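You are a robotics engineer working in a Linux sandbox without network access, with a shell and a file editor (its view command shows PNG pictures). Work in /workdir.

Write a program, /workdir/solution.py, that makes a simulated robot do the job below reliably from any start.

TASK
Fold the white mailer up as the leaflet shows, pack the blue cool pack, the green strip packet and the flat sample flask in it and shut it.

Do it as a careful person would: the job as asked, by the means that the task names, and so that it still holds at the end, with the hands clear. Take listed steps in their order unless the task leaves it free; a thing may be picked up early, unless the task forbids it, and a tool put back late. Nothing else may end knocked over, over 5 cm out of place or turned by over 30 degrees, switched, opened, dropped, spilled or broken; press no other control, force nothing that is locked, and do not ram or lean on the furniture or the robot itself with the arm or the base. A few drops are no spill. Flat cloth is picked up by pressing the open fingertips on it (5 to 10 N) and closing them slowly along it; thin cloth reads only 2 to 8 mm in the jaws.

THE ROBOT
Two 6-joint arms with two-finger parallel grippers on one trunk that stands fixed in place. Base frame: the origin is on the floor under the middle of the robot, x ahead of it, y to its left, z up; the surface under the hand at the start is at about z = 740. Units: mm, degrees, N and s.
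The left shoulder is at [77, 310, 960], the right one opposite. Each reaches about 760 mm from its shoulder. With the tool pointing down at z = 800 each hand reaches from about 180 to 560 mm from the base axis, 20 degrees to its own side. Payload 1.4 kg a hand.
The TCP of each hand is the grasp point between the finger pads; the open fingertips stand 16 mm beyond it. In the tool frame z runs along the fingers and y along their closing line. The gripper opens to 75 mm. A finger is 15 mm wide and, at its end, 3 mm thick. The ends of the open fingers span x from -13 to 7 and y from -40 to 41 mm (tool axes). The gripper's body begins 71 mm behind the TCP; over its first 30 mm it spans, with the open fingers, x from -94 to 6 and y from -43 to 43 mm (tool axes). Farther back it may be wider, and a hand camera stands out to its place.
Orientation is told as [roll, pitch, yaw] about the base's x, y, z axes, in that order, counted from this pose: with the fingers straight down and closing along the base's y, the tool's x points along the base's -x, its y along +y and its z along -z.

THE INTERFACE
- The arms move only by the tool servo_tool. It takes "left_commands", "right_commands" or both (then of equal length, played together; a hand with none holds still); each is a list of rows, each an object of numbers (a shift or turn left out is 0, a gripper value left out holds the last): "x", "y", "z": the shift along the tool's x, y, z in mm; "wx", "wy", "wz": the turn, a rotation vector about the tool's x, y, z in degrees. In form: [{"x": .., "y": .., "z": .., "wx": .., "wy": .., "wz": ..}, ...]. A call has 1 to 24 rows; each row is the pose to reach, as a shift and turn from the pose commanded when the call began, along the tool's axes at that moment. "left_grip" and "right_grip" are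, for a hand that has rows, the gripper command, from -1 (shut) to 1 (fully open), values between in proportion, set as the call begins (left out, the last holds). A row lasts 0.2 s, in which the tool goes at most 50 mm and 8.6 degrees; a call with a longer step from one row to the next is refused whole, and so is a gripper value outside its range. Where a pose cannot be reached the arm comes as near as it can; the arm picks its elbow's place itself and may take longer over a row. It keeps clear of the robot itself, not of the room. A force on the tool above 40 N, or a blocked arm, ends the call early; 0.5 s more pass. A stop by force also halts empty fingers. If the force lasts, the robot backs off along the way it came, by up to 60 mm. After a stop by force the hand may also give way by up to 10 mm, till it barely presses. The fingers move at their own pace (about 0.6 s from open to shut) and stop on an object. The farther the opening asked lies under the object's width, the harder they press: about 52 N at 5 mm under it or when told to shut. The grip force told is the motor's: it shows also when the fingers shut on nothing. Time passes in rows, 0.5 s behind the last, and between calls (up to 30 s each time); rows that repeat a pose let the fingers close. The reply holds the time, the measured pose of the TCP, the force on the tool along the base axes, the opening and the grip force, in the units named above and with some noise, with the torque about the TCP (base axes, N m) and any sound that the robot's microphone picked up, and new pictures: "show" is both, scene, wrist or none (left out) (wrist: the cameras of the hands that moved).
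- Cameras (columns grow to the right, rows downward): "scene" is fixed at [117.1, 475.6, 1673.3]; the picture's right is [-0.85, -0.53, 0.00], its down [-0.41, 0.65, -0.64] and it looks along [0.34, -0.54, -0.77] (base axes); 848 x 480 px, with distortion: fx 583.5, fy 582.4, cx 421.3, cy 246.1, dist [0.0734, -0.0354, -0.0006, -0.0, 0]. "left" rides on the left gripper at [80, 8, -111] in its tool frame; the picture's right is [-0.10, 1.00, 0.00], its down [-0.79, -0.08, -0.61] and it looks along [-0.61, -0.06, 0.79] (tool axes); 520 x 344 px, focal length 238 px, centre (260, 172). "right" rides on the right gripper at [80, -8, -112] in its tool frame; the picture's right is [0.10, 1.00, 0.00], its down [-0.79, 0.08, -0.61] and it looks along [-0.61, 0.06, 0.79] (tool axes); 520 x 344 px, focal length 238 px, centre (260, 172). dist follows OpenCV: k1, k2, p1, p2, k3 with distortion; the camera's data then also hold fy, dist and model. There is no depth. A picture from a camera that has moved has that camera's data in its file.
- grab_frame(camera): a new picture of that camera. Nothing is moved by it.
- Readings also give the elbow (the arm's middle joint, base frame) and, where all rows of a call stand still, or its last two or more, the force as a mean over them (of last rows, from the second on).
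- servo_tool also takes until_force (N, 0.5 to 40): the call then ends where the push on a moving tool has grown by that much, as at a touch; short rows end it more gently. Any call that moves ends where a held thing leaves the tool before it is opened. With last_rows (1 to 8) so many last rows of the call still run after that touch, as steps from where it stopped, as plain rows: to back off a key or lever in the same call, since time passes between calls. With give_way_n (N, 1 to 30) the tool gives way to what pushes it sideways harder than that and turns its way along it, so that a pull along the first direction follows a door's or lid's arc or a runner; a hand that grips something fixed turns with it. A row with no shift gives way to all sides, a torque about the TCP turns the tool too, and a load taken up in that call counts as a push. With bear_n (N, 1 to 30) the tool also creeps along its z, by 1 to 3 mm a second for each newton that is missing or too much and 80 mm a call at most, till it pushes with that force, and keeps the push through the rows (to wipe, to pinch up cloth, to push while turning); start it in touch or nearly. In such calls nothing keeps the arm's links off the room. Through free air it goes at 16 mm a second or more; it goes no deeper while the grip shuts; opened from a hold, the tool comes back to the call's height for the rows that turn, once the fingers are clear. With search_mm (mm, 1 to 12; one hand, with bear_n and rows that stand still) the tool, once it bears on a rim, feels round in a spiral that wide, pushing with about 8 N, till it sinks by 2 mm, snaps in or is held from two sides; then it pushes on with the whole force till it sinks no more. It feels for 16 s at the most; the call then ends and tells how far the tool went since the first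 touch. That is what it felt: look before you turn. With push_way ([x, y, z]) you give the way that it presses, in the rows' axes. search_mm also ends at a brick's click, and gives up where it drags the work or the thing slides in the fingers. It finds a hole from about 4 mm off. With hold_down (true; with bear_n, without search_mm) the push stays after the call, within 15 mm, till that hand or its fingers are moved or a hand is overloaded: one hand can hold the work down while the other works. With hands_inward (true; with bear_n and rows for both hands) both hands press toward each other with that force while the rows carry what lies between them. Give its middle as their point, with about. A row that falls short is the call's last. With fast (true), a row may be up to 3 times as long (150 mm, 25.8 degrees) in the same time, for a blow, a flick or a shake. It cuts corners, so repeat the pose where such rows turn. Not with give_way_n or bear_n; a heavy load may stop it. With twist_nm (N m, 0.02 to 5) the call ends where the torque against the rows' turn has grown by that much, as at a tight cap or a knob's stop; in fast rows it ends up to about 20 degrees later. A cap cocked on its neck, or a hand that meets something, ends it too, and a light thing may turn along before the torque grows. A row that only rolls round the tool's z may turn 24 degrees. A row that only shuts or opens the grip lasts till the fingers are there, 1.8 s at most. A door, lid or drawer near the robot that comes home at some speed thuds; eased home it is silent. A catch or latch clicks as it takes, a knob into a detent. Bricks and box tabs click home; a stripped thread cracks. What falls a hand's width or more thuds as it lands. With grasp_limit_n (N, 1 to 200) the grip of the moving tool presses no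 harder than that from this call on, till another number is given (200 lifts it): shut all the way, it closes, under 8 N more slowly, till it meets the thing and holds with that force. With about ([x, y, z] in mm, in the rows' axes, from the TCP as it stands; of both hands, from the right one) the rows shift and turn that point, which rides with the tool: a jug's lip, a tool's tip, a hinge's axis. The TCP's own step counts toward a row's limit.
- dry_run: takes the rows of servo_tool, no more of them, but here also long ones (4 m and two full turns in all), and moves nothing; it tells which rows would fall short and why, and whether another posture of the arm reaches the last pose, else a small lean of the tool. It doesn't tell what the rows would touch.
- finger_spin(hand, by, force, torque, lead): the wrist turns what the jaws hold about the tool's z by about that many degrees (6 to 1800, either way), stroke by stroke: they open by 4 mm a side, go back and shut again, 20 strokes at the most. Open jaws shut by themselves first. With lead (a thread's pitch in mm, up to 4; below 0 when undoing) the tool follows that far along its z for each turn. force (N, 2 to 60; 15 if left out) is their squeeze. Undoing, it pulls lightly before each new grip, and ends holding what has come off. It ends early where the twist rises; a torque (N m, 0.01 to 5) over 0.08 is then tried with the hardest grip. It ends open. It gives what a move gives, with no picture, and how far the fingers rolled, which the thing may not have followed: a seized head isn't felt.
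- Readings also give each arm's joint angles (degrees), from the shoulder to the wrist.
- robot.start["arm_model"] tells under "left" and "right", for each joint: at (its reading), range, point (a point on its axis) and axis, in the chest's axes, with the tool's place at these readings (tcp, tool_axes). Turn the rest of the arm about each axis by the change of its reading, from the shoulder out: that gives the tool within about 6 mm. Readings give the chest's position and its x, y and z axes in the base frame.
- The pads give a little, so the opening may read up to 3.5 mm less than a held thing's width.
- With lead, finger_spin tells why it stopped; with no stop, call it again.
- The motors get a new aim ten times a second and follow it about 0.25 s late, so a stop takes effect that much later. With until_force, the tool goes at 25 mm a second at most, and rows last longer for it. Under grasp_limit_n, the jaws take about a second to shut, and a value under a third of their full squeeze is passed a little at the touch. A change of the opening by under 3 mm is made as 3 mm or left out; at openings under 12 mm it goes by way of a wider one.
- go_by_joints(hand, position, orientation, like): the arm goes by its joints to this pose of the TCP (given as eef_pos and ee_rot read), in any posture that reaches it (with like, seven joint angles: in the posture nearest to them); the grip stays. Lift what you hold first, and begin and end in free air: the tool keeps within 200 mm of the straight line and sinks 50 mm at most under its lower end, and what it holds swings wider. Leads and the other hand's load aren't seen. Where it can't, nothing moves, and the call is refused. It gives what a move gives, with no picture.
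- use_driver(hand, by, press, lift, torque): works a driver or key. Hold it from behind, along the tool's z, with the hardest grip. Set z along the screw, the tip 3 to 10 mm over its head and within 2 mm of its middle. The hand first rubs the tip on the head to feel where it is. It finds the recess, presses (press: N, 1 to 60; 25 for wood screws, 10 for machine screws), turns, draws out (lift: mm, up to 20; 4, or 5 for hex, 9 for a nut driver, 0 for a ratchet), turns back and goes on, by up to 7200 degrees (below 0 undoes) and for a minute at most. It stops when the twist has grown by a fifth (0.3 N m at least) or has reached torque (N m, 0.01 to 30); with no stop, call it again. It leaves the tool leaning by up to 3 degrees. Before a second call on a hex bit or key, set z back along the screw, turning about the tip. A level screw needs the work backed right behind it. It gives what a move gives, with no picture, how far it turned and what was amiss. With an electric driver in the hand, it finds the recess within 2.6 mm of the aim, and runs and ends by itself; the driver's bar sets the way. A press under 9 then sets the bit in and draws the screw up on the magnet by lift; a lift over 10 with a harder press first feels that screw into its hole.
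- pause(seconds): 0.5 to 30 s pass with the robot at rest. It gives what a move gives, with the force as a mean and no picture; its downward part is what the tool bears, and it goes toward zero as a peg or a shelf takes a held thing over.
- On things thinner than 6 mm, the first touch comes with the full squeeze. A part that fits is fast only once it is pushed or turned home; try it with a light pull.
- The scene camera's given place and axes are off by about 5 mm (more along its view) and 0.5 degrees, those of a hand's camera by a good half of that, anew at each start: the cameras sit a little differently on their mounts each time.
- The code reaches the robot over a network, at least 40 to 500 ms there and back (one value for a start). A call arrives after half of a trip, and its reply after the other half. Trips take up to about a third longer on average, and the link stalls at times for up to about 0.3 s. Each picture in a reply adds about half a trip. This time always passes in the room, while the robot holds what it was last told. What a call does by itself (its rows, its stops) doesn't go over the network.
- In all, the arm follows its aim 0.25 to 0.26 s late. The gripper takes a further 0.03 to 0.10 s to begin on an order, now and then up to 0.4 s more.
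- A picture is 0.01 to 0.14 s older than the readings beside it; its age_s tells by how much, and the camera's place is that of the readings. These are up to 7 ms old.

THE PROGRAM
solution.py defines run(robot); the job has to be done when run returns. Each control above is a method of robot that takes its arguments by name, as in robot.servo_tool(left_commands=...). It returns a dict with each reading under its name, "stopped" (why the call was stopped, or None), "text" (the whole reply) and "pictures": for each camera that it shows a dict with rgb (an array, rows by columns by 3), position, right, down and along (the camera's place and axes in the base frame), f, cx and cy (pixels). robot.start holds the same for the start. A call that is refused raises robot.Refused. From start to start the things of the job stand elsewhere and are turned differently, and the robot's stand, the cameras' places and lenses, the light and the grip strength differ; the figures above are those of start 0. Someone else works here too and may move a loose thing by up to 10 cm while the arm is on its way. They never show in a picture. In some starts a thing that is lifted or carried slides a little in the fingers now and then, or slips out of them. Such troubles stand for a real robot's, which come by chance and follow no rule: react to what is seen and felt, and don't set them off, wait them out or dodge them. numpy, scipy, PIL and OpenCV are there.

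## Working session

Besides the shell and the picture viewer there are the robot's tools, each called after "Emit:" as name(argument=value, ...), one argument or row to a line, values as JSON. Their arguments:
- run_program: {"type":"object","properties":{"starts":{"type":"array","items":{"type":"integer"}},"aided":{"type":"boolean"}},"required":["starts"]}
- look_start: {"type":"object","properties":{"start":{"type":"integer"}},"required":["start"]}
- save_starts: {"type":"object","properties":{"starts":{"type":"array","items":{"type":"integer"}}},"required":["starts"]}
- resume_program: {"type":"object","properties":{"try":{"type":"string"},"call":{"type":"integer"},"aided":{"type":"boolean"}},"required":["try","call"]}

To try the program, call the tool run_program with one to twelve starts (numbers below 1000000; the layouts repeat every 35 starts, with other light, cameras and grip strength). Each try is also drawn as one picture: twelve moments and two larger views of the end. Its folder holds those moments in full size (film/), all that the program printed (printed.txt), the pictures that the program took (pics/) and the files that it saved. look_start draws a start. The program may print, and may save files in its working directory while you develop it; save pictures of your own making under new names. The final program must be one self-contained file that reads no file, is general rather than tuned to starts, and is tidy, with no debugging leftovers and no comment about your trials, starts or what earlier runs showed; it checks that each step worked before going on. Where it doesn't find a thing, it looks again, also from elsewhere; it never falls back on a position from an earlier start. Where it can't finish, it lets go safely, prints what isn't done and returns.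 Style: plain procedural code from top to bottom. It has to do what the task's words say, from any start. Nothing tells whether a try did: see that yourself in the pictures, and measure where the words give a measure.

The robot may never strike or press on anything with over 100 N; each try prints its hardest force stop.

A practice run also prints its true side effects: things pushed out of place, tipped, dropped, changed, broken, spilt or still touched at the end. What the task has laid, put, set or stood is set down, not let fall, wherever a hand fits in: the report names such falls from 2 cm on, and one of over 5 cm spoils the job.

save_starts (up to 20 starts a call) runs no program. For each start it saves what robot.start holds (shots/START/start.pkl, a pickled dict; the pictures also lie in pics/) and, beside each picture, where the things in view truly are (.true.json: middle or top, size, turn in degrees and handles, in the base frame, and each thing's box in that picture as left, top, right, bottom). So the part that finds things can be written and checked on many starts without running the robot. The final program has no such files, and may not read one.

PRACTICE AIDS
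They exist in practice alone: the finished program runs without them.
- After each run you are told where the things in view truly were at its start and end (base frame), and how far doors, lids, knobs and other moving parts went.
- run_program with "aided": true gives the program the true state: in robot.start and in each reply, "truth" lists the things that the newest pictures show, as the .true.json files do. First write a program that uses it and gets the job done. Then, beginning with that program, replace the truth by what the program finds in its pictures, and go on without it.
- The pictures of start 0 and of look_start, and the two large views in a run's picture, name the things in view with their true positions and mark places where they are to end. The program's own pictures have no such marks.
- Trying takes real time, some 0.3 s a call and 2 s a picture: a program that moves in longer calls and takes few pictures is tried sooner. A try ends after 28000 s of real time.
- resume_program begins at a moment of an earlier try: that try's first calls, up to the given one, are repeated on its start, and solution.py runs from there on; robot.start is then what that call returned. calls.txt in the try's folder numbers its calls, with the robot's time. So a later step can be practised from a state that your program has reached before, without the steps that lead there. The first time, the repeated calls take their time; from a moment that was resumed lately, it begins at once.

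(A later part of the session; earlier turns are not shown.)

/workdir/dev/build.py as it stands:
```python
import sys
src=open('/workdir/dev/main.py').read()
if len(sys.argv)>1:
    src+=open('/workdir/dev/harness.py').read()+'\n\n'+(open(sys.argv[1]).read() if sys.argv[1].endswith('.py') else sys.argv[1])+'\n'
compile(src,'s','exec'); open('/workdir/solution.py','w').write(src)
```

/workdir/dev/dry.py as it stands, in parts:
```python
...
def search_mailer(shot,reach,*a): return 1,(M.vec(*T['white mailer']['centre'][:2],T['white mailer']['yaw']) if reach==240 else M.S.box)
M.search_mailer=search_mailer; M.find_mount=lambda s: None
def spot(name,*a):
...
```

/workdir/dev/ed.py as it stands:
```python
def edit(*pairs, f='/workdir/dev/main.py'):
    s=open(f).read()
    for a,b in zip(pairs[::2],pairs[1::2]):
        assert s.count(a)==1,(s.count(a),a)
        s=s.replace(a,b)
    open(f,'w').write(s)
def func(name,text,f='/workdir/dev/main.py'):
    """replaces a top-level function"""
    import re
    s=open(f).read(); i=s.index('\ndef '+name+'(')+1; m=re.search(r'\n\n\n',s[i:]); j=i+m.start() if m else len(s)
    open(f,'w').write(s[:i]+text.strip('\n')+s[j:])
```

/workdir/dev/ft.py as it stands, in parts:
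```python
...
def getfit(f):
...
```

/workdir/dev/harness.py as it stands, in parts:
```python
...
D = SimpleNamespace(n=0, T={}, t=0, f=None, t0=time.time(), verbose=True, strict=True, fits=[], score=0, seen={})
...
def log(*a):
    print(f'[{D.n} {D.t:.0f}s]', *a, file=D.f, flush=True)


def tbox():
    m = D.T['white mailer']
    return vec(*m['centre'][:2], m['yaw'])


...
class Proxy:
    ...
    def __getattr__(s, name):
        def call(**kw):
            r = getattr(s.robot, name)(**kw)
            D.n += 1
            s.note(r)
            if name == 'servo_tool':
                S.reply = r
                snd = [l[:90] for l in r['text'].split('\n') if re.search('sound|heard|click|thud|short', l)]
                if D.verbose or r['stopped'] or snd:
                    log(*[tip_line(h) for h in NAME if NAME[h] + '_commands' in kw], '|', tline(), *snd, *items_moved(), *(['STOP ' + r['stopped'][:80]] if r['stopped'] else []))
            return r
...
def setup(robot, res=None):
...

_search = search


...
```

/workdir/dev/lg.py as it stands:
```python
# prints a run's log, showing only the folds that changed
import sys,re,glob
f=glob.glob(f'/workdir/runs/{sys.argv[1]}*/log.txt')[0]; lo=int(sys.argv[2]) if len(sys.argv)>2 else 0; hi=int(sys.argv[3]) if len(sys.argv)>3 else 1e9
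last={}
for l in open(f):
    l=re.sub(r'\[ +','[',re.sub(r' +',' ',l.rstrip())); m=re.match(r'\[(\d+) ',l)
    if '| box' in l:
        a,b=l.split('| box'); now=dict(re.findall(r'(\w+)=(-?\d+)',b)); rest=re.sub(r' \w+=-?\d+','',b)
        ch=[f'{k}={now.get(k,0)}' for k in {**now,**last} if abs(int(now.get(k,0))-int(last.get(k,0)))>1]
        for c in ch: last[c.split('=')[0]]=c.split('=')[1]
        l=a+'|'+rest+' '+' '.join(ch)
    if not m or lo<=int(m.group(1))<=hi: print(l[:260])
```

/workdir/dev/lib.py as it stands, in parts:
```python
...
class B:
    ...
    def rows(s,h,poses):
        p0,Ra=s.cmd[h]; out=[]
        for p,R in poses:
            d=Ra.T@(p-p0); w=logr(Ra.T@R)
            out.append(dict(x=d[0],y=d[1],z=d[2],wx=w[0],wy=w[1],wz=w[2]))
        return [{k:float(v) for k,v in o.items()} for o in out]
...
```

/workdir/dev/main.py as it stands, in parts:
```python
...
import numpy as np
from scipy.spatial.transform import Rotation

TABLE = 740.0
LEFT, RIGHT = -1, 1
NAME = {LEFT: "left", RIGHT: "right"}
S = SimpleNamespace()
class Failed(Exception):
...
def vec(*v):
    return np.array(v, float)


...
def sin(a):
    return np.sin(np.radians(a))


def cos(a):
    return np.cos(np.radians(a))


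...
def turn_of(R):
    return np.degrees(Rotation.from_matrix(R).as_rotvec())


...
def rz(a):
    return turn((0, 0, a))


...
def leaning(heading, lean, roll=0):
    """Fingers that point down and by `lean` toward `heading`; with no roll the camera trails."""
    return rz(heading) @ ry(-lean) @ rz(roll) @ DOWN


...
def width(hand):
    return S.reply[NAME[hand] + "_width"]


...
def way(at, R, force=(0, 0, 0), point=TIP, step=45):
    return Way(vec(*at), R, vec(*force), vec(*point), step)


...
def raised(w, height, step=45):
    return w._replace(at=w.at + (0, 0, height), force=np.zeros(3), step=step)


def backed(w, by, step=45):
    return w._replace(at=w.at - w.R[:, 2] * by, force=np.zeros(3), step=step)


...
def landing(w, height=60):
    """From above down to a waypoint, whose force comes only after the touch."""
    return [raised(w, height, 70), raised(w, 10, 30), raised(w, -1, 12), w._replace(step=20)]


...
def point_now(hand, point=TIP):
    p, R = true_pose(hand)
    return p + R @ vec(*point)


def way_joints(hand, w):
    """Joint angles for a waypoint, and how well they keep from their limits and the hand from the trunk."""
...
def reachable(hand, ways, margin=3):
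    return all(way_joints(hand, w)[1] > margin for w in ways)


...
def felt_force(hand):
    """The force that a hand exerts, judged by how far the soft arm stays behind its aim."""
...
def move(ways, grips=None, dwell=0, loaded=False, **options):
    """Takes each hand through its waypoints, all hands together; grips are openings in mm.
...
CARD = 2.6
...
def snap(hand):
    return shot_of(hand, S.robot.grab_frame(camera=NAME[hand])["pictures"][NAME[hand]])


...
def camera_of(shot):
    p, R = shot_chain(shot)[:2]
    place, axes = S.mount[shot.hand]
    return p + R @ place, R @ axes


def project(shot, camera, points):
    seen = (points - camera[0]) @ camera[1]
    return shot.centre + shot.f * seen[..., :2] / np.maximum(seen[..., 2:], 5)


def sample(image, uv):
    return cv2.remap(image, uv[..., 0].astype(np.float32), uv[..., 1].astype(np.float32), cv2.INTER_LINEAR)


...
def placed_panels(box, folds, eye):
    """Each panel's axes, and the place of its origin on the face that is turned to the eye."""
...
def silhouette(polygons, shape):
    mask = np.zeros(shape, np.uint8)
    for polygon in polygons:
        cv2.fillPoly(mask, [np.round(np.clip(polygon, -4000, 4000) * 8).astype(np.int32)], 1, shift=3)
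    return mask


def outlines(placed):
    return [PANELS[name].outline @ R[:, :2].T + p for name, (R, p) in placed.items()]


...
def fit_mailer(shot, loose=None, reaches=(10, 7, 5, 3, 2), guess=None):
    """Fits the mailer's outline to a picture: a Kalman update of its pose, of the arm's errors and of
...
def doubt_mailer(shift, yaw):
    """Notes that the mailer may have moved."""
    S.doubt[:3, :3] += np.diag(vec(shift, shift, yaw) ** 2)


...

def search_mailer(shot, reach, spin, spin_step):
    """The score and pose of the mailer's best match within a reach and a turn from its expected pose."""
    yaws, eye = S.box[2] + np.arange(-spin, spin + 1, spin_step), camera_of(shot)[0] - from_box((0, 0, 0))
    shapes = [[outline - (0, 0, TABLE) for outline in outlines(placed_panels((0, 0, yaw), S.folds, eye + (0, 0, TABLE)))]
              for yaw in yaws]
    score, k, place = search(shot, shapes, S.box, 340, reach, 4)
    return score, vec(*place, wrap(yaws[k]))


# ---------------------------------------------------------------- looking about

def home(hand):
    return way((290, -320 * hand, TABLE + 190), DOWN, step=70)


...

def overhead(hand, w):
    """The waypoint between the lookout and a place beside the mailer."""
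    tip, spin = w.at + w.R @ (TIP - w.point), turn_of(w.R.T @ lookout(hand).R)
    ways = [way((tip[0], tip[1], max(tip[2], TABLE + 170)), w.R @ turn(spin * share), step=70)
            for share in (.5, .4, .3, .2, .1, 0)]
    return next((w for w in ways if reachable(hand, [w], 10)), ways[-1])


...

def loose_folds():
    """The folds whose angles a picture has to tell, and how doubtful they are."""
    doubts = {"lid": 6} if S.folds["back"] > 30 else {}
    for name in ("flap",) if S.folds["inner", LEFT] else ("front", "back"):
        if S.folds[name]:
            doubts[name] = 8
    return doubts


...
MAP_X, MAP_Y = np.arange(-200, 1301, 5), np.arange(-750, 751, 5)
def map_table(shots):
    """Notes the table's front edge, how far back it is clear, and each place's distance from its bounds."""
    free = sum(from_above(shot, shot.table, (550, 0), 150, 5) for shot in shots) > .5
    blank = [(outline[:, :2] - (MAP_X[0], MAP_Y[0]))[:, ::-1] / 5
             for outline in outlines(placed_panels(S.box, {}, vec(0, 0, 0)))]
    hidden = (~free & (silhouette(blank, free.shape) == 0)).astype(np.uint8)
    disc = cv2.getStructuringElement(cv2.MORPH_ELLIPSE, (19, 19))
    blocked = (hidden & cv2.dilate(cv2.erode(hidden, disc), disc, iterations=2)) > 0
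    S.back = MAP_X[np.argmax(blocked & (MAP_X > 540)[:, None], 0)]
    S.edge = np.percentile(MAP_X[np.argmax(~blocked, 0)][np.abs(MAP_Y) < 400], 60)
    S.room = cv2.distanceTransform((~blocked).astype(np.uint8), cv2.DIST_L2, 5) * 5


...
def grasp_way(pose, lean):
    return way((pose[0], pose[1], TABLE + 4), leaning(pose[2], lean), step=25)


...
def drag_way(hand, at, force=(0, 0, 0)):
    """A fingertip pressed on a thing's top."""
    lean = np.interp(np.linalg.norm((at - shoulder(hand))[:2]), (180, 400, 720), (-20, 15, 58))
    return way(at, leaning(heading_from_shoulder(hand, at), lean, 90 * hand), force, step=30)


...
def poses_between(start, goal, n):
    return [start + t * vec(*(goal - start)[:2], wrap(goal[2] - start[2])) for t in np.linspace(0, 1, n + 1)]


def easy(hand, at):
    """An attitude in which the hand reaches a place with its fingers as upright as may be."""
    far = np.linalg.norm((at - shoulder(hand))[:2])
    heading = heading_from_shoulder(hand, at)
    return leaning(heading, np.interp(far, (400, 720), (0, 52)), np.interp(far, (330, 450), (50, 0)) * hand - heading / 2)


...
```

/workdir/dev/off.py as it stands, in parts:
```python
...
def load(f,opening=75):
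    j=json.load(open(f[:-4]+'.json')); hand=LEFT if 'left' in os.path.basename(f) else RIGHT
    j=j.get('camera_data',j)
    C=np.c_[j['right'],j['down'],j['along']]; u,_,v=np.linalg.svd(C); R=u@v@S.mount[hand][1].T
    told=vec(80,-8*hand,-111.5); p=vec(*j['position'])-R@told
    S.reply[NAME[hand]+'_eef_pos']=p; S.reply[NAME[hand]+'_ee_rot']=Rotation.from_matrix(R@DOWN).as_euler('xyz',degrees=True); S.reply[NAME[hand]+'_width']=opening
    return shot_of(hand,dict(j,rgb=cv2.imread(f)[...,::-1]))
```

```bash
cd /workdir/dev; cp main.py main_054.py; python - <<'EOF'
from ed import *
edit('from scipy.spatial.transform import Rotation','from scipy.optimize import minimize\nfrom scipy.spatial.transform import Rotation')
edit('''# ---------------------------------------------------------------- looking about
''','''def whiteness(shot):
    """The picture at a quarter of its size: 1 where something white hides the table, -1 where the table shows."""
    eye, lens = camera_of(shot)
    size = shot.table.shape[1] // 4, shot.table.shape[0] // 4
    pixels = np.stack(np.meshgrid(*map(np.arange, size)), -1) * 4 + 1.5
    rays = np.dstack([(pixels - shot.centre) / shot.f, np.ones(size[::-1])]) @ lens.T
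    ground = eye + rays * (TABLE - eye[2]) / np.minimum(rays[..., 2:], -.05)
    inside = sample(S.room, (ground[..., 1::-1] - (MAP_Y[0], MAP_X[0])) / 5) > 12
    white, table = (cv2.resize(mask.astype(np.float32), size, interpolation=cv2.INTER_AREA)
                    for mask in ((shot.rgb[..., 2] > 95) & ~shot.table, shot.table))
    return white * inside - table


def match_mailer(shots, loose, starts):
    """Shifts, turns and folds the mailer till it covers the most white and the least table, from each of some starts
    (pose and loose folds). Returns the best, and how much of the white round it that one explains."""
    views = [(shot, camera_of(shot), whiteness(shot)) for shot in shots]
    scales = vec(25, 25, 8, *loose.values())

    def masks(x):
        folds = {**S.folds, **dict(zip(loose, x[3:]))}
        return [(silhouette([(project(shot, camera, outline) - 1.5) / 4
                             for outline in outlines(placed_panels(x[:3], folds, camera[0]))], white.shape), white)
                for shot, camera, white in views]

    def cost(u, start):
        return 2 * u[:3] @ u[:3] + 6 * u[3:] @ u[3:] - sum((mask * white).sum() for mask, white in masks(start + u * scales))

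    fits = []
    for start in starts:
        u = np.zeros(len(scales))
        for size in (1.5, -.5):
            simplex = np.vstack([u, u + size * np.eye(len(u))])
            fit = minimize(cost, u, (start,), "Nelder-Mead", options=dict(initial_simplex=simplex, xatol=.15, fatol=8))
            u = fit.x
        fits.append((fit.fun, start + u * scales))
    best = min(fits, key=lambda fit: fit[0])[1]
    covered, near = np.sum([((mask * white).sum(), (cv2.dilate(mask, np.ones((13, 13))) * white.clip(0)).sum())
                            for mask, white in masks(best)], 0)
    return best, covered / (near + 60)


# ---------------------------------------------------------------- looking about
''')
EOF
cat > t1.py <<'EOF'
from ft import *
import time
rng=np.random.default_rng(0)
sh,sy=float(sys.argv[1]),float(sys.argv[2])
for run in ('054_start0','054_start27','054_start19','054_start7'):
    st=pickle.load(open(sorted(glob.glob(f'/workdir/runs/{run}/st/*.pkl'),key=lambda f:int(f.split('/')[-1][:-4]))[0],'rb'))[0]
    S.room=st['room']
    fs=sorted(glob.glob(f'/workdir/runs/{run}/fits/*'))[13:]
    if run=='054_start7': fs=sorted(glob.glob(f'/workdir/runs/{run}/fits/*'))[12:]
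    gauge=None; out=[]
    for f in fs:
        d,shot=getfit(f)
        if gauge is None: gauge=d['box']-d['tbox']
        true=d['tbox']+gauge; tf=d['tfolds']
        loose={k:(2 if k=='lid' and tf['flap']<55 else v) for k,v in (d['loose'] or {}).items()}
        if tf.get('flap',0)>55: continue
        if 'lid' in loose: S.folds['lid']=3
        a=rng.uniform(0,360); start=vec(*(true+(sh*cos(a),sh*sin(a),sy*rng.choice([-1,1]))),*[S.folds[k] for k in loose])
        t=time.time(); best,ratio=match_mailer([shot],loose,[start]); t=time.time()-t
        e0=best[:3]-true
        S.box=best[:3]; S.folds.update(zip(loose,best[3:])); doubt_mailer(8,3); n=fit_mailer(shot,loose)
        e=S.box-true; out.append((np.linalg.norm(e0[:2]),np.linalg.norm(e[:2]),abs(e[2]),ratio,n,t))
        if np.linalg.norm(e[:2])>6 or abs(e[2])>2.5 or ratio<.7 or n<60: print(f[-25:],'LR'[shot.hand>0],e0,e,f'{ratio:.2f}',n,*[f'{k}={S.folds[k]:.0f}/{tf[k]:.0f}' for k in loose])
    print(run,len(out),np.median(out,0).round(2).tolist(),np.max(out,0).round(1).tolist())
EOF
python t1.py 15 5; echo; python t1.py 100 25
```

```text
4_start0/fits/172_030.pkl R [ 9.6  2.5 -2.6] [ 6.2 -0.2 -1. ] 0.93 148 lid=2/1 front=86/86 back=85/84
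4_start0/fits/220_034.pkl R [ 6.7  1.2 -1.4] [ 5.6 -2.8  0.1] 0.93 130 lid=1/1 front=85/84 back=80/79
4_start0/fits/431_054.pkl R [10.1  2.1 -2.7] [ 6.2 -1.4 -0.5] 0.85 143 lid=2/1 flap=47/48
054_start0 42 [5.14, 3.89, 0.34, 0.93, 137.0, 0.06] [13.0, 6.4, 1.2, 1.0, 280.0, 0.1]
_start27/fits/074_016.pkl R [ 1.3  0.9 -1.5] [ 6.7  1.3 -0.1] 0.95 178
_start27/fits/080_018.pkl R [ 1.9 -0.1  0.4] [5.5 2.5 0.7] 0.94 190
_start27/fits/201_038.pkl R [11.5  3.2 -1.2] [10.7  3.6  0.5] 0.92 141 lid=2/6 front=80/85 back=84/79
_start27/fits/217_039.pkl R [10.8  8.3 -2. ] [10.4  4.5  0.2] 0.92 154 lid=1/4 front=81/85 back=82/78
_start27/fits/257_043.pkl L [6.7 4.3 3. ] [3.8 5.5 1. ] 0.92 111 lid=5/4 front=86/86 back=75/75
_start27/fits/280_046.pkl L [12.2  1.7  3.5] [4.2 5.2 0.5] 0.92 117 lid=7/8 front=81/86 back=76/75
_start27/fits/334_049.pkl L [7.6 7.8 1.3] [5.5 4.4 0.6] 0.81 91 lid=5/9 front=85/85 back=83/80
_start27/fits/368_050.pkl R [ -2.3 -19.7   3.9] [ -7.9 -19.    5.5] 0.87 35 lid=6/46 front=89/73 back=48/16
054_start27 38 [7.28, 5.26, 0.7, 0.94, 150.5, 0.07] [19.9, 20.6, 5.5, 1.0, 217.0, 0.1]
054_start19 2 [10.64, 2.91, 0.1, 0.95, 112.5, 0.04] [11.2, 3.1, 0.1, 1.0, 125.0, 0.0]
054_start7 2 [5.65, 0.82, 0.09, 0.96, 133.0, 0.04] [7.0, 1.1, 0.1, 1.0, 152.0, 0.0]

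4_start0/fits/172_030.pkl R [13.5  4.8 -4.7] [ 6.3 -0.2 -1. ] 0.92 148 lid=2/1 front=86/86 back=85/84
4_start0/fits/210_033.pkl R [-35.2 -31.2  17.9] [-17.8 -21.4  10. ] 0.73 61 lid=3/1 front=89/84 back=75/79
4_start0/fits/277_040.pkl L [48.  17.2 32.3] [39.6 26.3 32.4] 0.73 34 lid=3/2 front=88/85 back=102/87
4_start0/fits/385_049.pkl L [-100.8   79.3   31.2] [-83.7  79.6  24.1] 0.47 26 lid=3/0
4_start0/fits/390_050.pkl R [-124.1   41.    -7.2] [-125.6   44.1   -1.4] 0.11 65 lid=3/-1
4_start0/fits/430_053.pkl L [19.1  3.8 49.7] [18.9  9.2 53.1] 0.53 30 lid=-0/1 flap=45/48
4_start0/fits/431_054.pkl R [11.1  1.8 -2.5] [ 7.1 -1.1 -0.8] 0.83 150 lid=2/1 flap=48/48
054_start0 42 [6.53, 3.98, 0.41, 0.92, 133.5, 0.08] [130.7, 133.1, 53.1, 1.0, 283.0, 0.2]
_start27/fits/073_015.pkl L [44.7 10.7 25.9] [53.6  1.  27.1] 0.83 27
_start27/fits/074_016.pkl R [ 0.4  0.3 -1.1] [ 6.6  1.3 -0.1] 0.95 178
_start27/fits/080_018.pkl R [ 55.7 -23.7  26. ] [ 58.5 -22.7  26.3] 0.71 17
_start27/fits/085_019.pkl L [-43.4  63.5 -31.8] [-41.1  51.3 -31.6] 0.86 17
_start27/fits/089_022.pkl R [ 57.1 -21.1  26.5] [ 59.7 -15.7  27.3] 0.72 28
_start27/fits/112_025.pkl L [-42.1  50.8 -30.5] [-45.5  47.7 -30.9] 0.87 18 front=-5/9
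_start27/fits/149_031.pkl R [ 59.3 -19.2  21.4] [ 67.  -15.3  20.4] 0.68 30 front=6/21
_start27/fits/150_032.pkl L [49.9 16.5 26.3] [52.1 14.7 26.8] 0.82 19 front=32/21
_start27/fits/172_034.pkl L [51.7 25.9 25.3] [53.7 12.9 27.1] 0.83 19 front=83/87
_start27/fits/201_038.pkl R [12.1  6.1 -0.4] [10.7  3.6  0.6] 0.92 143 lid=2/6 front=80/85 back=84/79
_start27/fits/217_039.pkl R [12.   8.  -2.3] [10.6  4.6  0.2] 0.92 162 lid=1/4 front=81/85 back=82/78
_start27/fits/222_040.pkl L [-4.  85.7  6.6] [-6.9 97.3  3.6] 0.78 79 lid=6/4 front=94/86 back=87/76
_start27/fits/257_043.pkl L [ 69.4 -11.4  27.1] [ 68.6 -13.7  26.7] 0.77 16 lid=3/4 front=92/86 back=76/75
_start27/fits/280_046.pkl L [13.9  1.8  3.6] [4.3 5.2 0.6] 0.92 112 lid=6/8 front=81/86 back=77/75
_start27/fits/334_049.pkl L [ 7.9  4.8 -0.5] [5.5 4.3 0.4] 0.81 93 lid=6/9 front=85/85 back=83/80
_start27/fits/368_050.pkl R [-13.1 -49.2  18. ] [-12.6 -44.9  15.3] 0.78 23 lid=5/46 front=99/73 back=57/16
054_start27 38 [9.24, 5.8, 0.83, 0.92, 130.0, 0.07] [85.8, 97.5, 31.6, 1.0, 213.0, 0.2]
054_start19 2 [15.87, 2.96, 0.11, 0.95, 112.5, 0.05] [19.9, 3.2, 0.2, 1.0, 125.0, 0.1]
4_start7/fits/072_012.pkl L [-54.9 -22.4  47.2] [-51.4 -26.6  48.3] 0.64 18
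054_start7 2 [31.51, 29.03, 24.19, 0.8, 66.5, 0.04] [59.3, 57.9, 48.3, 1.0, 115.0, 0.0]
```

```bash
cd /workdir/dev; python - <<'EOF'
from ed import *
func('loose_folds','''
def loose_folds():
    """The folds whose angles a picture has to tell, and how doubtful they are."""
    if S.folds["inner", LEFT] or S.folds["inner", RIGHT]:
        return {"lid": 8, "flap": 8} if S.folds["flap"] else {"lid": 4}
    return {name: doubt for name, doubt, bent in (("front", 8, "front"), ("back", 8, "back"), ("lid", 4, "back")) if S.folds[bent]}
''')
func('locate','''
def recognise(shots, other_folds):
    """Finds the mailer in some pictures: near where and as it was, else farther off or folded in one of the other ways."""
    loose = loose_folds()
    starts = [vec(*S.box, *({**S.folds, **folds}[name] for name in loose)) for folds in ({}, *other_folds)]
    best, share = match_mailer(shots, loose, starts)
    if share < .88:
        shifts = [vec(*(rz(72 * k) @ (75, 0, spin)), *np.zeros(len(loose))) for k in range(5) for spin in (-25, 0, 25)]
        best, share = match_mailer(shots, loose, [best] + [start + shift for start in starts for shift in shifts])
    if share < .7:
        return False
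    doubt_mailer(6 + np.linalg.norm((best[:3] - S.box)[:2]), 2 + abs(best[2] - S.box[2]))
    S.folds.update({name: angle for name, angle in zip(loose, best[3:]) if abs(angle - S.folds[name]) > loose[name]})
    return sum(fit_mailer(shot, loose, guess=best[:3] if shot is shots[0] else None) for shot in shots) > 45


def locate(*hands, other_folds=()):
    """Finds the mailer anew from the lookouts of these hands, or else from higher up."""
    for view in (lookout, high_lookout):
        if any(np.linalg.norm(S.aim[hand].at - view(hand).at) > 25 or width(hand) < 40 for hand in hands):
            move({hand: [view(hand)] for hand in hands}, {hand: 75 for hand in hands}, dwell=1)
        if recognise([snap(hand) for hand in hands], other_folds):
            return
    raise Failed("the mailer was not seen")
''')
edit('''def overhead(hand, w):''','''def high_lookout(hand):
    return way((300, -190 * hand, TABLE + 300), leaning(25 * hand, 22), step=70)


def overhead(hand, w):''')
edit('''def search_mailer(shot, reach, spin, spin_step):
    """The score and pose of the mailer's best match''','''def search_mailer(shot, reach, spin, spin_step):
    """The score and pose of the flat blank's best match''')
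edit('''    S.room = cv2.distanceTransform((~blocked).astype(np.uint8), cv2.DIST_L2, 5) * 5''','''    S.room = cv2.distanceTransform((~blocked & (MAP_X >= S.edge)[:, None]).astype(np.uint8), cv2.DIST_L2, 5) * 5''')
edit('''_search = search
''','''_match = match_mailer


def match_mailer(shots, loose, starts):
    r = _match(shots, loose, starts)
    D.score = r[1]
    if len(starts) > 5 or r[1] < .7: log('MATCH', len(starts), r[0], f'{r[1]:.2f}')
    return r


_search = search
''','''l[:90] for l in''','''l[:200] for l in''',f='harness.py')
edit('''M.search_mailer=search_mailer;''','''M.match_mailer=lambda shots,loose,starts:(starts[0],1); M.search_mailer=search_mailer;''',f='dry.py')
EOF
python - <<'EOF'
import sys; sys.path.insert(0,'/workdir/dev')
from main import *
S.mount={h:(vec(80,-8*h,-111),None) for h in NAME}
for h in NAME: print(way_joints(h,high_lookout(h)))
EOF
cat xa.py
```

```text
(array([ 24.57980451, -11.34886572,  97.74485962,  71.60454127,
        89.84259321,  -0.38959945]), np.float64(16.395458727453487))
(array([ 24.57980451, -11.34886572,  97.74485962,  71.60454127,
        89.84259321,  -0.38959945]), np.float64(16.395458727453487))
def run(robot):
    setup(robot); D.verbose=False
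    survey()
    sign=1
    for label,att,opening,press,step,ff in (('base',None,0,8,70,6),('open',None,30,8,70,6),('slow',None,0,8,15,4),('vert open',(0,0),30,8,25,4),('vert shut',(0,0),0,8,25,4),('hard',None,0,16,25,8),('light',None,0,4,25,2),
            ('outer',(20,90),0,8,25,4),('edge',(20,0),30,8,25,4),('edge shut',(20,0),0,8,25,4),('steep',(35,0),30,8,25,4)):
        b0=tbox(); lands={}; ends={}
        for h in NAME:
            at=vec(b0[0]+10,b0[1]-h*125,TABLE+CARD)
            R=easy(h,at) if att is None else leaning(0,att[0],att[1]*h)
            lands[h]=way(at,R,(0,0,-press)); ends[h]=way(at+(0,sign*80,0),R,(0,sign*ff,-press),step=step)
        move({h:landing(lands[h],30) for h in NAME},{h:opening for h in NAME})
        t0=[point_now(h) for h in NAME]; b0=tbox()
        move({h:[ends[h]] for h in NAME})
        f=[felt_force(h) for h in NAME]; t1=[point_now(h) for h in NAME]; b1=tbox()
        move({h:[raised(way(point_now(h),ends[h].R),40)] for h in NAME})
        log(label,'tips',(t1[0]-t0[0])[1].round(),(t1[1]-t0[1])[1].round(),'box',b1-b0,'f',*f)
        sign=-1 if tbox()[1]>60 else 1
```

```bash
cd /workdir/dev; cat > xa.py <<'EOF'
def run(robot):
    setup(robot, ('054_start27', 65)); D.verbose=False
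    S.room=S.room.astype(np.float32)
    locate(LEFT,RIGHT)
    def stroke(label,spin,spots,N=(8,8),ff=6,step=70,twist=False,static=False,z=(CARD,CARD),seg=7):
        end=vec(*S.box[:2],S.box[2]+spin) if static else vec(400,0,S.box[2]+spin)
        poses=poses_between(S.box,end,int(abs(spin)/seg)+2)
        lands,strokes={},{}
        for h,sp,n,zz in zip(NAME,spots,N,z):
            path=np.array([rz(p[2])@vec(*sp,0)+(p[0],p[1],TABLE+zz) for p in poses])
            att=lambda k: rz(poses[k][2]-poses[len(poses)//2][2])@easy(h,path[len(poses)//2]) if twist else easy(h,path[k])
            lands[h]=landing(way(path[0],att(0),(0,0,-n)),30)
            strokes[h]=[way(path[k],att(k),(path[k]-path[k-1])*ff*n/8/(np.linalg.norm(path[k]-path[k-1])+.1)-(0,0,n),step=step) for k in range(1,len(path))]
        b0=tbox(); s0=S.box.copy()
        move(lands,{h:0 for h in NAME})
        move(strokes)
        f=[felt_force(h).round() for h in NAME]; e=[(point_now(h)-S.aim[h].at).round() for h in NAME]
        move({h:[way(point_now(h)+(0,0,8),S.aim[h].R),raised(way(point_now(h),S.aim[h].R),50)] for h in NAME})
        S.box=vec(*end[:2],s0[2]+.8*spin)
        locate(LEFT,RIGHT)
        log('RESULT',label,'planned',end-s0,'got',tbox()-b0,'f',*f,'lag',*e)
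    far=((-200,0),(200,0))
    def both(label,*a,**k):
        for _ in range(2):
            stroke(label,40 if S.box[2]<-90 else -40,*a,**k)
    stroke('first',-20,far)
    both('base',far)
    both('ff4',far,ff=4)
    both('twist',far,twist=True,ff=4.5)
    both('slow',far,ff=4.5,seg=3)
    both('hard',far,N=(13,13),ff=4.5)
    both('mid',((-130,0),(130,0)),ff=4.5)
    for _ in range(2):
        if S.box[2]<-90: stroke('pivot',40,((-200,0),(0,0)),N=(9,4),ff=4.5,static=True)
        else: stroke('pivot',-40,((0,0),(200,0)),N=(4,9),ff=4.5,static=True)
    for _ in range(2):
        if S.box[2]<-90: stroke('hook',44,((-195,66),(0,0)),N=(4,6),ff=5,static=True,z=(0,CARD))
        else: stroke('hook',-44,((0,0),(195,66)),N=(6,4),ff=5,static=True,z=(CARD,0))
EOF
python build.py xa.py
```

```text
(no output)
```

Emit:
resume_program(
  try="054_start27",
  call=65,
  aided=true,
)

```text
start 27: the program crashed; ended at 187 s after 89 calls; force stops 1, the hardest at 40 N; side effects: kit box is still touched; picture: runs/056_start27/film.png
truly, at the start (base frame, mm): white mailer middle [361.0, 37.0, 741.0], turned -91.0 degrees; blue cool pack middle [421.0, 439.0, 748.0], turned 39.0 degrees; white mailer inside top [365.0, 37.0, 743.0], turned -91.0 degrees; green strip packet middle [592.0, 240.0, 748.0], turned -155.0 degrees; flat sample flask middle [461.0, -242.0, 750.0], turned 96.0 degrees; white mailer left inner wall middle [364.0, 236.0, 741.0], turned to 0.0 degrees (shut 90.0, open 0.0); white mailer right outer wall middle [359.0, -93.0, 741.0], turned to -0.0 degrees (shut 90.0, open 0.0); white mailer right front ear middle [275.0, -80.0, 741.0], turned to -0.0 degrees (shut 90.0, open 0.0); white mailer right wall top middle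 [359.0, -128.0, 741.0], turned to 0.0 degrees (shut 90.0, open 0.0); white mailer left wall top middle [363.0, 202.0, 741.0], turned to 0.0 degrees (shut 90.0, open 0.0); white mailer right inner wall middle [358.0, -162.0, 741.0], turned to 0.0 degrees (shut 90.0, open 0.0); white mailer left outer wall middle [363.0, 167.0, 741.0], turned to -0.0 degrees (shut 90.0, open 0.0); white mailer right back ear middle [443.0, -83.0, 741.0], turned to 0.0 degrees (shut 90.0, open 0.0); white mailer front wall middle [276.0, 38.0, 741.0], turned to 0.0 degrees (shut 90.0, open 0.0); white mailer left front ear middle [278.0, 157.0, 741.0], turned to -0.0 degrees (shut 90.0, open 0.0); white mailer left back ear middle [447.0, 155.0, 741.0], turned to 0.0 degrees (shut 90.0, open 0.0)
truly, at the end (base frame, mm): white mailer middle [373.0, -11.0, 741.0], turned -101.0 degrees; blue cool pack middle [440.0, 398.0, 748.0], turned -2.0 degrees; white mailer inside top [377.0, -12.0, 743.0], turned -101.0 degrees; green strip packet middle [556.0, 398.0, 748.0], turned 180.0 degrees; flat sample flask middle [401.0, -422.0, 750.0], turned 179.0 degrees; white mailer right front ear middle [268.0, -111.0, 742.0], turned to 0.0 degrees (shut 90.0, open 0.0); white mailer right wall top middle [341.0, -173.0, 742.0], turned to -0.1 degrees (shut 90.0, open 0.0); white mailer right inner wall middle [335.0, -207.0, 742.0], turned to 0.1 degrees (shut 90.0, open 0.0); white mailer back wall middle [457.0, -28.0, 742.0], turned to 0.0 degrees (shut 90.0, open 0.0); white mailer right outer wall middle [348.0, -139.0, 742.0], turned to 0.0 degrees (shut 90.0, open 0.0); white mailer front wall middle [289.0, 5.0, 742.0], turned to 0.1 degrees (shut 90.0, open 0.0); white mailer left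 outer wall middle [398.0, 116.0, 742.0], turned to 0.0 degrees (shut 90.0, open 0.0); white mailer left back ear middle [479.0, 89.0, 742.0], turned to 0.0 degrees (shut 90.0, open 0.0); white mailer left front ear middle [314.0, 122.0, 742.0], turned to 0.0 degrees (shut 90.0, open 0.0); white mailer right back ear middle [433.0, -144.0, 742.0], turned to 0.0 degrees (shut 90.0, open 0.0); white mailer left wall top middle [405.0, 151.0, 742.0], turned to -0.1 degrees (shut 90.0, open 0.0)
truly, parts that move: white mailer left inner wall turns from 90 (shut) to 0 (open) degrees: 0 at the start, 0 to 0.1 on the way, 0.1 at the end; white mailer right outer wall turns from 90 (shut) to 0 (open) degrees: -0 at the start, -0 to -0 on the way, 0 at the end; white mailer right front ear turns from 90 (shut) to 0 (open) degrees: -0 at the start, -0 to -0 on the way, 0 at the end; white mailer right wall top turns from 90 (shut) to 0 (open) degrees: 0 at the start, -0.1 to 0.3 on the way, -0.1 at the end; white mailer left wall top turns from 90 (shut) to 0 (open) degrees: 0 at the start, -0.1 to 0.2 on the way, -0.1 at the end; white mailer right inner wall turns from 90 (shut) to 0 (open) degrees: 0 at the start, 0 to 0.1 on the way, 0.1 at the end; white mailer left outer wall turns from 90 (shut) to 0 (open) degrees: -0 at the start, -0.1 to -0 on the way, 0 at the end; white mailer right back ear turns from 90 (shut) to 0 (open) degrees: 0 at the start, 0 to 0 on the way, 0 at the end
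Traceback (most recent call last):
  File "solution.py", line 1647, in run
    else: stroke('pivot',-40,((0,0),(200,0)),N=(4,9),ff=4.5,static=True)
          ~~~~~~^^^^^^^^^^^^^^^^^^^^^^^^^^^^^^^^^^^^^^^^^^^^^^^^^^^^^^^^
  File "solution.py", line 1628, in stroke
    move(strokes)
    ~~~~^^^^^^^^^
  File "solution.py", line 319, in move
    raise Failed(stop)
<run_path>.Failed: stopped in row 7 (right hand): the force on the tool passed its limit at 40 N (the readings are from after the stop); the commanded pose is now the measured one
```

```bash
cd /workdir/dev; python lg.py 056 | grep -E "RESULT|MATCH|STOP" | cut -c1-200; python lg.py 056 | grep FIT | head -8
```

```text
[74 84s] RESULT first planned [44.7 -46.5 -20. ] got [22. -44. -15.] f [2. -2. -5.] [-3. -3. -9.] lag [24. -10. -3.] [-11. -11. -0.]
[80 91s] RESULT base planned [21.2 -4.4 40. ] got [-11. -16. 25.] f [-4. -2. -8.] [6. 3. -8.] lag [-6. -2. -0.] [-5. -6. -3.]
[86 99s] RESULT base planned [32. 11.8 -40. ] got [-16. 25. -21.] f [8. -3. -9.] [-4. 3. -8.] lag [-21. 9. -4.] [-8. 1. -0.]
[92 106s] RESULT ff4 planned [48.1 -13.2 40. ] got [15. -22. 24.] f [-3. -3. -8.] [6. 2. -9.] lag [4. -2. 1.] [-18. -7. -4.]
[98 113s] RESULT ff4 planned [32.7 8.7 -40. ] got [14. 13. -26.] f [4. -1. -7.] [-4. 2. -7.] lag [-1. 1. -4.] [7. 3. -0.]
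[104 121s] RESULT twist planned [18.8 -4.9 40. ] got [8. -8. 31.] f [-4. -2. -8.] [4. 1. -8.] lag [2. -1. -0.] [2. 2. -1.]
[110 128s] RESULT twist planned [10.1 2.9 -40. ] got [3. 5. -30.] f [3. -1. -7.] [-5. 1. -7.] lag [8. -3. -1.] [5. 2. -1.]
[116 137s] RESULT slow planned [6.7 -3.1 40. ] got [-3. 0. 28.] f [-4. -2. -8.] [4. 2. -8.] lag [2. -1. 0.] [0. -1. -0.]
[122 146s] RESULT slow planned [10.2 -2.6 -40. ] got [3. -2. -29.] f [3. -2. -7.] [-4. 2. -8.] lag [7. 0. -0.] [2. 2. -0.]
[128 153s] RESULT hard planned [7. -1.3 40. ] got [3. 1. 29.] f [-6. -2. -13.] [7. 3. -13.] lag [-5. -4. -1.] [-5. -1. -1.]
[134 161s] RESULT hard planned [4.2 -1.9 -40. ] got [-1. 0. -30.] f [5. -2. -12.] [-7. 2. -12.] lag [11. -2. -1.] [-2. 3. -1.]
[140 168s] RESULT mid planned [4.8 -1.8 40. ] got [0. -2. 24.] f [-5. -2. -8.] [5. 2. -8.] lag [5. -3. 1.] [-6. -3. -0.]
[146 175s] RESULT mid planned [4.7 0.3 -40. ] got [-1. 0. -25.] f [4. -2. -8.] [-4. 2. -8.] lag [-2. 2. -0.] [2. 3. 0.]
[152 182s] RESULT pivot planned [0. 0. 40.] got [-13. 0. 15.] f [-6. -2. -8.] [1. 0. -5.] lag [14. -3. -0.] [-10. -3. 1.]
[154 187s] L aim[0 0 3] tip[-2 -5 6] f[0 1 -5] w0 R aim[153 -129 3] tip[165 -108 0] f[-6 -8 -7] w0 | 373 -11 -101 STOP stopped in row 7 (right hand): the force on the tool passed its limit at 40 N (t 
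[68 77s] FIT L 0.94 166 dbox [1 -1 0] err [-7 8 1] dtcp [1 0 0]
[68 77s] FIT R 0.94 206 dbox [1 1 0] err [-6 10 2] dtcp [2 1 1]
[74 84s] FIT L 0.96 174 dbox [-21 5 1] err [-4 12 1] dtcp [0 0 0]
[74 84s] FIT R 0.96 188 dbox [0 -1 0] err [-4 11 2] dtcp [0 1 0]
[80 91s] FIT L 0.96 206 dbox [-33 -11 -7] err [-5 12 2] dtcp [0 0 0]
[80 91s] FIT R 0.96 174 dbox [1 0 0] err [-4 11 2] dtcp [0 0 0]
[86 99s] FIT L 0.96 175 dbox [-48 13 11] err [-4 11 2] dtcp [0 0 0]
[86 99s] FIT R 0.96 187 dbox [0 0 0] err [-4 11 2] dtcp [0 0 0]
```

```bash
cd /workdir/dev; python - <<'EOF'
import sys; sys.path.insert(0,'/workdir/dev')
from main import *
def ok(pose,lean,up=85):
    w=grasp_way(pose,lean); return reachable(LEFT,[w,backed(w,up),raised(w,35)],5)
for x,y in ((200,300),(230,200),(230,290),(237,263),(260,360),(290,236),(285,477),(326,151),(329,542),(454,451),(489,157),(550,395),(575,226),(602,346),(625,145),(660,280)):
    out=[]
    for yaw in range(-90,90,20):
        ls=[l for l in (10,15,20,25,30,5,0,35,40) if any(ok(vec(x,y,yaw+f),l) for f in (0,180))]
        out.append(ls[0] if ls else '-')
    print((x,y),out)
for lean in (0,5,10,30,35,40): print(lean,[x for x in range(320,640,20) if ok(vec(x,400,0),lean)])
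for far in range(660,780,10):
    w=drag_way(LEFT,vec(60+far,300,744)); print(far,round(way_joints(LEFT,w)[1]),round(way_joints(LEFT,raised(w,35))[1]),end='; ')
EOF
python lg.py 054_start3 41 72 | cut -c1-230 | head -24
```

```text
(200, 300) ['-', '-', '-', '-', '-', '-', '-', '-', '-']
(230, 200) [10, '-', '-', '-', '-', '-', '-', '-', '-']
(230, 290) [10, '-', '-', '-', '-', '-', '-', '-', '-']
(237, 263) [10, 5, '-', '-', '-', '-', '-', '-', 5]
(260, 360) [10, 10, 0, '-', '-', '-', '-', 0, 10]
(290, 236) [10, 10, 10, 5, 0, 0, 5, 10, 10]
(285, 477) [10, 10, 10, 10, 0, 0, 5, 10, 10]
(326, 151) [10, 10, 10, 10, 10, 10, 10, 10, 10]
(329, 542) [10, 10, 10, 10, 10, 10, 10, 10, 10]
(454, 451) [10, 10, 10, 10, 10, 10, 10, 10, 10]
(489, 157) [10, 10, 10, 10, 10, 10, 10, 10, 10]
(550, 395) [10, 10, 10, 10, 10, 10, 10, 10, 10]
(575, 226) ['-', 15, 10, 10, 10, 10, 10, 15, 20]
(602, 346) ['-', '-', 20, 20, 20, 20, 20, 20, 25]
(625, 145) ['-', 40, 30, 25, 25, 30, 35, '-', '-']
(660, 280) ['-', '-', 40, 30, 30, 30, 35, 40, '-']
0 [320, 340, 360, 380, 400, 420, 440, 460, 480, 500]
5 [320, 340, 360, 380, 400, 420, 440, 460, 480, 500, 520, 540]
10 [320, 340, 360, 380, 400, 420, 440, 460, 480, 500, 520, 540, 560]
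30 [380, 400, 420, 440, 460, 480, 500, 520, 540, 560, 580, 600, 620]
35 [380, 400, 420, 440, 460, 480, 500, 520, 540, 560, 580, 600, 620]
40 [420, 440, 460, 480, 500, 520, 540, 560, 580, 600, 620]
660 31 31; 670 30 31; 680 27 29; 690 24 25; 700 20 22; 710 16 18; 720 13 15; 730 8 10; 740 3 5; 750 -3 -3; 760 -7 -5; 770 -12 -10; [41 36s] SPOT flask True 0.86 [310.9 -309.2 -66. ] true ([329.0, -313.0, 750.0], -64.0)
[41 36s] STEP 1 find the things to pack ok real 54s box 294 7 -129
[42 38s] L aim[-172 -194 97] tip[-173 -194 96] f[0 0 0] w75 | 294 7 -129 
[43 38s] SPOT cool pack True 0.94 [232.5 266.6 -50. ] true ([237.0, 263.0, 748.0], -48.0)
[44 40s] L aim[-142 -221 17] tip[-142 -220 38] f[-1 -2 -21] w0 | 294 7 -129 left hand out of reach, approached as far as the arm can: row 2 (row 2: the arm would meet 
[44 40s] FAILED <run_path>.Failed: out of reach box 294 7 -129
[46 41s] L aim[-142 -220 38] tip[-140 -225 36] f[0 1 1] w35 | 294 7 -129 
[47 42s] L aim[-156 -192 123] tip[-153 -197 119] f[0 1 2] w35 | 294 7 -129 
[48 44s] L aim[-139 -42 235] tip[-136 -44 231] f[0 0 1] w35 | 294 7 -129 
[49 45s] R aim[328 195 230] tip[330 192 231] f[0 0 0] w75 | 294 7 -129 
[50 46s] R aim[328 195 230] tip[330 192 231] f[0 0 0] w75 | 294 7 -129 
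[51 48s] R aim[76 141 236] tip[77 141 234] f[0 0 1] w75 | 294 7 -129 
[52 49s] L aim[-173 -190 97] tip[-174 -192 95] f[0 1 1] w75 | 294 7 -129 
[53 49s] SPOT cool pack True 0.96 [232.1 263.4 -50. ] true ([237.0, 263.0, 748.0], -48.0)
[54 51s] L aim[-139 -219 17] tip[-138 -220 45] f[-2 -2 -25] w0 | 294 7 -129 left hand out of reach, approached as far as the arm can: row 2 (row 2: the arm would meet 
[54 51s] FAILED <run_path>.Failed: out of reach box 294 7 -129
[56 52s] L aim[-138 -220 45] tip[-136 -225 43] f[0 1 1] w35 | 294 7 -129 
[57 53s] L aim[-151 -192 129] tip[-149 -197 126] f[0 1 2] w35 | 294 7 -129 
[58 55s] L aim[-139 -42 235] tip[-137 -45 229] f[0 0 2] w35 | 294 7 -129 
[59 56s] R aim[76 140 233] tip[71 140 234] f[1 0 0] w75 | 294 7 -129 
[60 56s] R aim[76 140 233] tip[71 140 234] f[1 0 0] w75 | 294 7 -129 
[61 58s] R aim[76 141 236] tip[72 139 236] f[1 0 0] w75 | 294 7 -129 
[62 59s] L aim[-170 -188 97] tip[-166 -192 96] f[-1 1 1] w75 | 294 7 -129 
[63 59s] SPOT cool pack True 0.95 [232.6 265.6 -50. ] true ([237.0, 263.0, 748.0], -48.0)
```

```bash
cd /workdir/dev; cat > xb.py <<'EOF'
def run(robot):
    setup(robot); D.verbose=False
    move({h:[home(h)] for h in NAME},dwell=1)
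    def probe(hand,ws,label):
        p0,R0=S.command[hand]; rows=[]
        for w in ws:
            p=w.at-w.R@w.point
            rows.append(dict(zip(("x","y","z","wx","wy","wz"),map(float,(*R0.T@(p-p0),*turn_of(R0.T@w.R))))))
        t=robot.dry_run(**{NAME[hand]+'_commands':rows})['text']
        q,m=way_joints(hand,ws[-1])
        log(label,'m',round(m),q.round().astype(int),t[:150].replace('\n',' '))
    for x,y in ((205,290),(235,290),(260,360)):
        for heading,lean,roll in ((0,0,0),(0,-6,0),(30,0,0),(-50,0,0),(50,0,0),(90,0,0),(-90,0,0),(90,12,0),(-90,12,0),(0,-20,-90),(0,-10,-90),(0,-10,90)):
            w=way((x,y,TABLE+4),leaning(heading,lean,roll))
            probe(LEFT,[raised(w,90),w],f'{x},{y} {heading},{lean},{roll}')
EOF
python build.py xb.py
```

```text
(no output)
```

Emit:
run_program(
  starts=[3],
  aided=true,
)

```text
start 3: the program ran to its end; ended at 5 s after 37 calls; force stops 0; side effects: none; picture: runs/057_start3/film.png
truly, at the start (base frame, mm): white mailer middle [294.0, 7.0, 741.0], turned -129.0 degrees; blue cool pack middle [237.0, 263.0, 748.0], turned 132.0 degrees; white mailer inside top [297.0, 4.0, 743.0], turned -129.0 degrees; green strip packet middle [366.0, 312.0, 748.0], turned 23.0 degrees; flat sample flask middle [329.0, -313.0, 750.0], turned -64.0 degrees; white mailer right outer wall middle [212.0, -94.0, 741.0], turned to -0.0 degrees (shut 90.0, open 0.0); white mailer right back ear middle [284.0, -138.0, 741.0], turned to 0.0 degrees (shut 90.0, open 0.0); white mailer left front ear middle [303.0, 152.0, 741.0], turned to -0.0 degrees (shut 90.0, open 0.0); white mailer right wall top middle [190.0, -121.0, 741.0], turned to 0.0 degrees (shut 90.0, open 0.0); white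 mailer back wall middle [360.0, -47.0, 741.0], turned to -0.0 degrees (shut 90.0, open 0.0); white mailer right inner wall middle [168.0, -148.0, 741.0], turned to 0.0 degrees (shut 90.0, open 0.0); white mailer front wall middle [227.0, 61.0, 741.0], turned to 0.0 degrees (shut 90.0, open 0.0); white mailer left outer wall middle [376.0, 108.0, 741.0], turned to -0.0 degrees (shut 90.0, open 0.0); white mailer left wall top middle [398.0, 135.0, 741.0], turned to 0.0 degrees (shut 90.0, open 0.0); white mailer right lid wing middle [356.0, -186.0, 741.0], turned to 0.0 degrees (shut 90.0, open 0.0); white mailer left inner wall middle [419.0, 161.0, 741.0], turned to 0.0 degrees (shut 90.0, open 0.0)
truly, at the end (base frame, mm): white mailer middle [294.0, 7.0, 741.0], turned -129.0 degrees; blue cool pack middle [237.0, 263.0, 748.0], turned 132.0 degrees; white mailer inside top [297.0, 4.0, 743.0], turned -129.0 degrees; green strip packet middle [366.0, 312.0, 748.0], turned 23.0 degrees; flat sample flask middle [329.0, -313.0, 750.0], turned -64.0 degrees; white mailer right lid wing middle [356.0, -186.0, 741.0], turned to 0.0 degrees (shut 90.0, open 0.0); white mailer left front ear middle [303.0, 152.0, 741.0], turned to -0.0 degrees (shut 90.0, open 0.0); white mailer right back ear middle [284.0, -138.0, 741.0], turned to 0.0 degrees (shut 90.0, open 0.0); white mailer left inner wall middle [419.0, 161.0, 741.0], turned to 0.0 degrees (shut 90.0, open 0.0); white mailer right inner wall middle [168.0, -148.0, 741.0], turned to 0.0 degrees (shut 90.0, open 0.0); white mailer left wall top middle [398.0, 135.0, 741.0], turned to 0.0 degrees (shut 90.0, open 0.0); white mailer right wall top middle [190.0, -121.0, 741.0], turned to 0.0 degrees (shut 90.0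, open 0.0); white mailer left outer wall middle [376.0, 108.0, 741.0], turned to -0.0 degrees (shut 90.0, open 0.0); white mailer right outer wall middle [212.0, -94.0, 741.0], turned to -0.0 degrees (shut 90.0, open 0.0); white mailer lid middle [425.0, -100.0, 741.0], turned to -0.0 degrees (shut 90.0, open 0.0); white mailer tuck flap middle [487.0, -151.0, 741.0], turned to -0.0 degrees (shut 90.0, open 0.0)
truly, parts that move: white mailer right outer wall turns from 90 (shut) to 0 (open) degrees: -0 at the start, -0 to -0 on the way, -0 at the end; white mailer right back ear turns from 90 (shut) to 0 (open) degrees: 0 at the start, 0 to 0 on the way, 0 at the end; white mailer left front ear turns from 90 (shut) to 0 (open) degrees: -0 at the start, -0 to -0 on the way, -0 at the end; white mailer right wall top turns from 90 (shut) to 0 (open) degrees: 0 at the start, 0 to 0 on the way, 0 at the end; white mailer back wall turns from 90 (shut) to 0 (open) degrees: -0 at the start, -0 to -0 on the way, -0 at the end; white mailer right inner wall turns from 90 (shut) to 0 (open) degrees: 0 at the start, 0 to 0 on the way, 0 at the end; white mailer front wall turns from 90 (shut) to 0 (open) degrees: 0 at the start, 0 to 0 on the way, 0 at the end; white mailer left outer wall turns from 90 (shut) to 0 (open) degrees: -0 at the start, -0 to -0 on the way, -0 at the end
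```

```bash
cd /workdir/dev; python lg.py 057 | cut -c1-230
```

```text
[1 2s] 205,290 0,0,0 m 1 [3 10 154 16 90 3] left hand would fall short: row 1, 2 (row 1: the arm would meet the robot's body; short by 28.0 mm and 0.0 degrees; another posture of the arm reaches
[1 2s] 205,290 0,-6,0 m 3 [3 16 149 22 90 3] left hand would fall short: row 1, 2 (row 1: the arm would meet the robot's body; short by 11.0 mm and 0.0 degrees; another posture of the arm reaches
[1 2s] 205,290 30,0,0 m 1 [-4 9 156 15 90 26] every row is in reach
[1 2s] 205,290 -50,0,0 m 1 [14 8 157 15 90 -36] left hand would fall short: row 2 (row 2: the arm would meet the robot's body; short by 77.0 mm and 0.0 degrees; no clear posture reaches the last pos
[1 2s] 205,290 50,0,0 m 1 [-8 7 158 15 90 42] left hand would fall short: row 2 (row 2: the arm would meet the robot's body; short by 77.0 mm and 0.0 degrees; no clear posture reaches the last pos
[1 2s] 205,290 90,0,0 m 1 [-13 3 164 14 90 77] left hand would fall short: row 1, 2 (row 1: the arm would meet the robot's body; short by 5.0 mm and 4.0 degrees; no clear posture reaches the last p
[1 2s] 205,290 -90,0,0 m 1 [20 4 162 14 90 -70] left hand would fall short: row 1, 2 (row 1: the arm would meet the robot's body; short by 5.0 mm and 4.0 degrees; no clear posture reaches the last p
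[1 2s] 205,290 90,12,0 m 1 [2 0 164 17 102 92] left hand would fall short: row 1, 2 (row 1: the arm would meet the robot's body; short by 5.0 mm and 4.0 degrees; no clear posture reaches the last p
[1 2s] 205,290 -90,12,0 m 1 [6 0 164 15 78 -84] left hand would fall short: row 1, 2 (row 1: the arm would meet the robot's body; short by 5.0 mm and 4.0 degrees; no clear posture reaches the last p
[1 2s] 205,290 0,-20,-90 m 9 [15 21 143 35 85 -76] every row is in reach
[1 2s] 205,290 0,-10,-90 m 5 [17 12 153 24 87 -73] left hand would fall short: row 2 (row 2: the arm would meet the robot's body; short by 74.0 mm and 0.0 degrees; no clear posture reaches the last pos
[1 2s] 205,290 0,-10,90 m 5 [-11 12 154 24 92 79] left hand would fall short: row 2 (row 2: the arm would meet the robot's body; short by 74.0 mm and 0.0 degrees; no clear posture reaches the last pos
[1 2s] 235,290 0,0,0 m 1 [3 15 147 18 90 3] every row is in reach
[1 2s] 235,290 0,-6,0 m 4 [2 20 141 24 90 2] every row is in reach
[1 2s] 235,290 30,0,0 m 1 [-3 14 149 17 90 27] every row is in reach
[1 2s] 235,290 -50,0,0 m 1 [12 13 150 17 90 -38] every row is in reach
[1 2s] 235,290 50,0,0 m 1 [-7 12 151 17 90 43] every row is in reach
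[1 2s] 235,290 90,0,0 m 11 [-11 8 157 15 90 79] every row is in reach
[1 2s] 235,290 -90,0,0 m 11 [17 9 156 15 90 -73] every row is in reach
[1 2s] 235,290 90,12,0 m 11 [2 6 157 17 102 92] every row is in reach
[1 2s] 235,290 -90,12,0 m 11 [5 6 158 16 78 -85] every row is in reach
[1 2s] 235,290 0,-20,-90 m 19 [13 25 136 38 86 -78] every row is in reach
[1 2s] 235,290 0,-10,-90 m 15 [15 17 146 27 87 -76] every row is in reach
[1 2s] 235,290 0,-10,90 m 15 [-9 16 147 27 92 81] every row is in reach
[1 2s] 260,360 0,0,0 m 1 [-14 20 140 21 90 -14] every row is in reach
[1 2s] 260,360 0,-6,0 m 4 [-13 25 133 28 91 -13] every row is in reach
[1 2s] 260,360 30,0,0 m 1 [-19 20 140 21 90 11] every row is in reach
[1 2s] 260,360 -50,0,0 m 5 [-7 16 145 19 90 -57] every row is in reach
[1 2s] 260,360 50,0,0 m 5 [-22 19 141 20 90 28] every row is in reach
[1 2s] 260,360 90,0,0 m 19 [-27 16 146 18 90 63] every row is in reach
[1 2s] 260,360 -90,0,0 m 19 [-5 12 152 16 90 -95] every row is in reach
[1 2s] 260,360 90,12,0 m 19 [-18 11 150 15 101 72] every row is in reach
[1 2s] 260,360 -90,12,0 m 12 [-15 12 149 22 78 -106] every row is in reach
[1 2s] 260,360 0,-20,-90 m 25 [-3 28 131 41 91 -93] every row is in reach
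[1 2s] 260,360 0,-10,-90 m 23 [-4 20 141 29 91 -94] every row is in reach
[1 2s] 260,360 0,-10,90 m 23 [-24 23 136 30 94 66] every row is in reach
```

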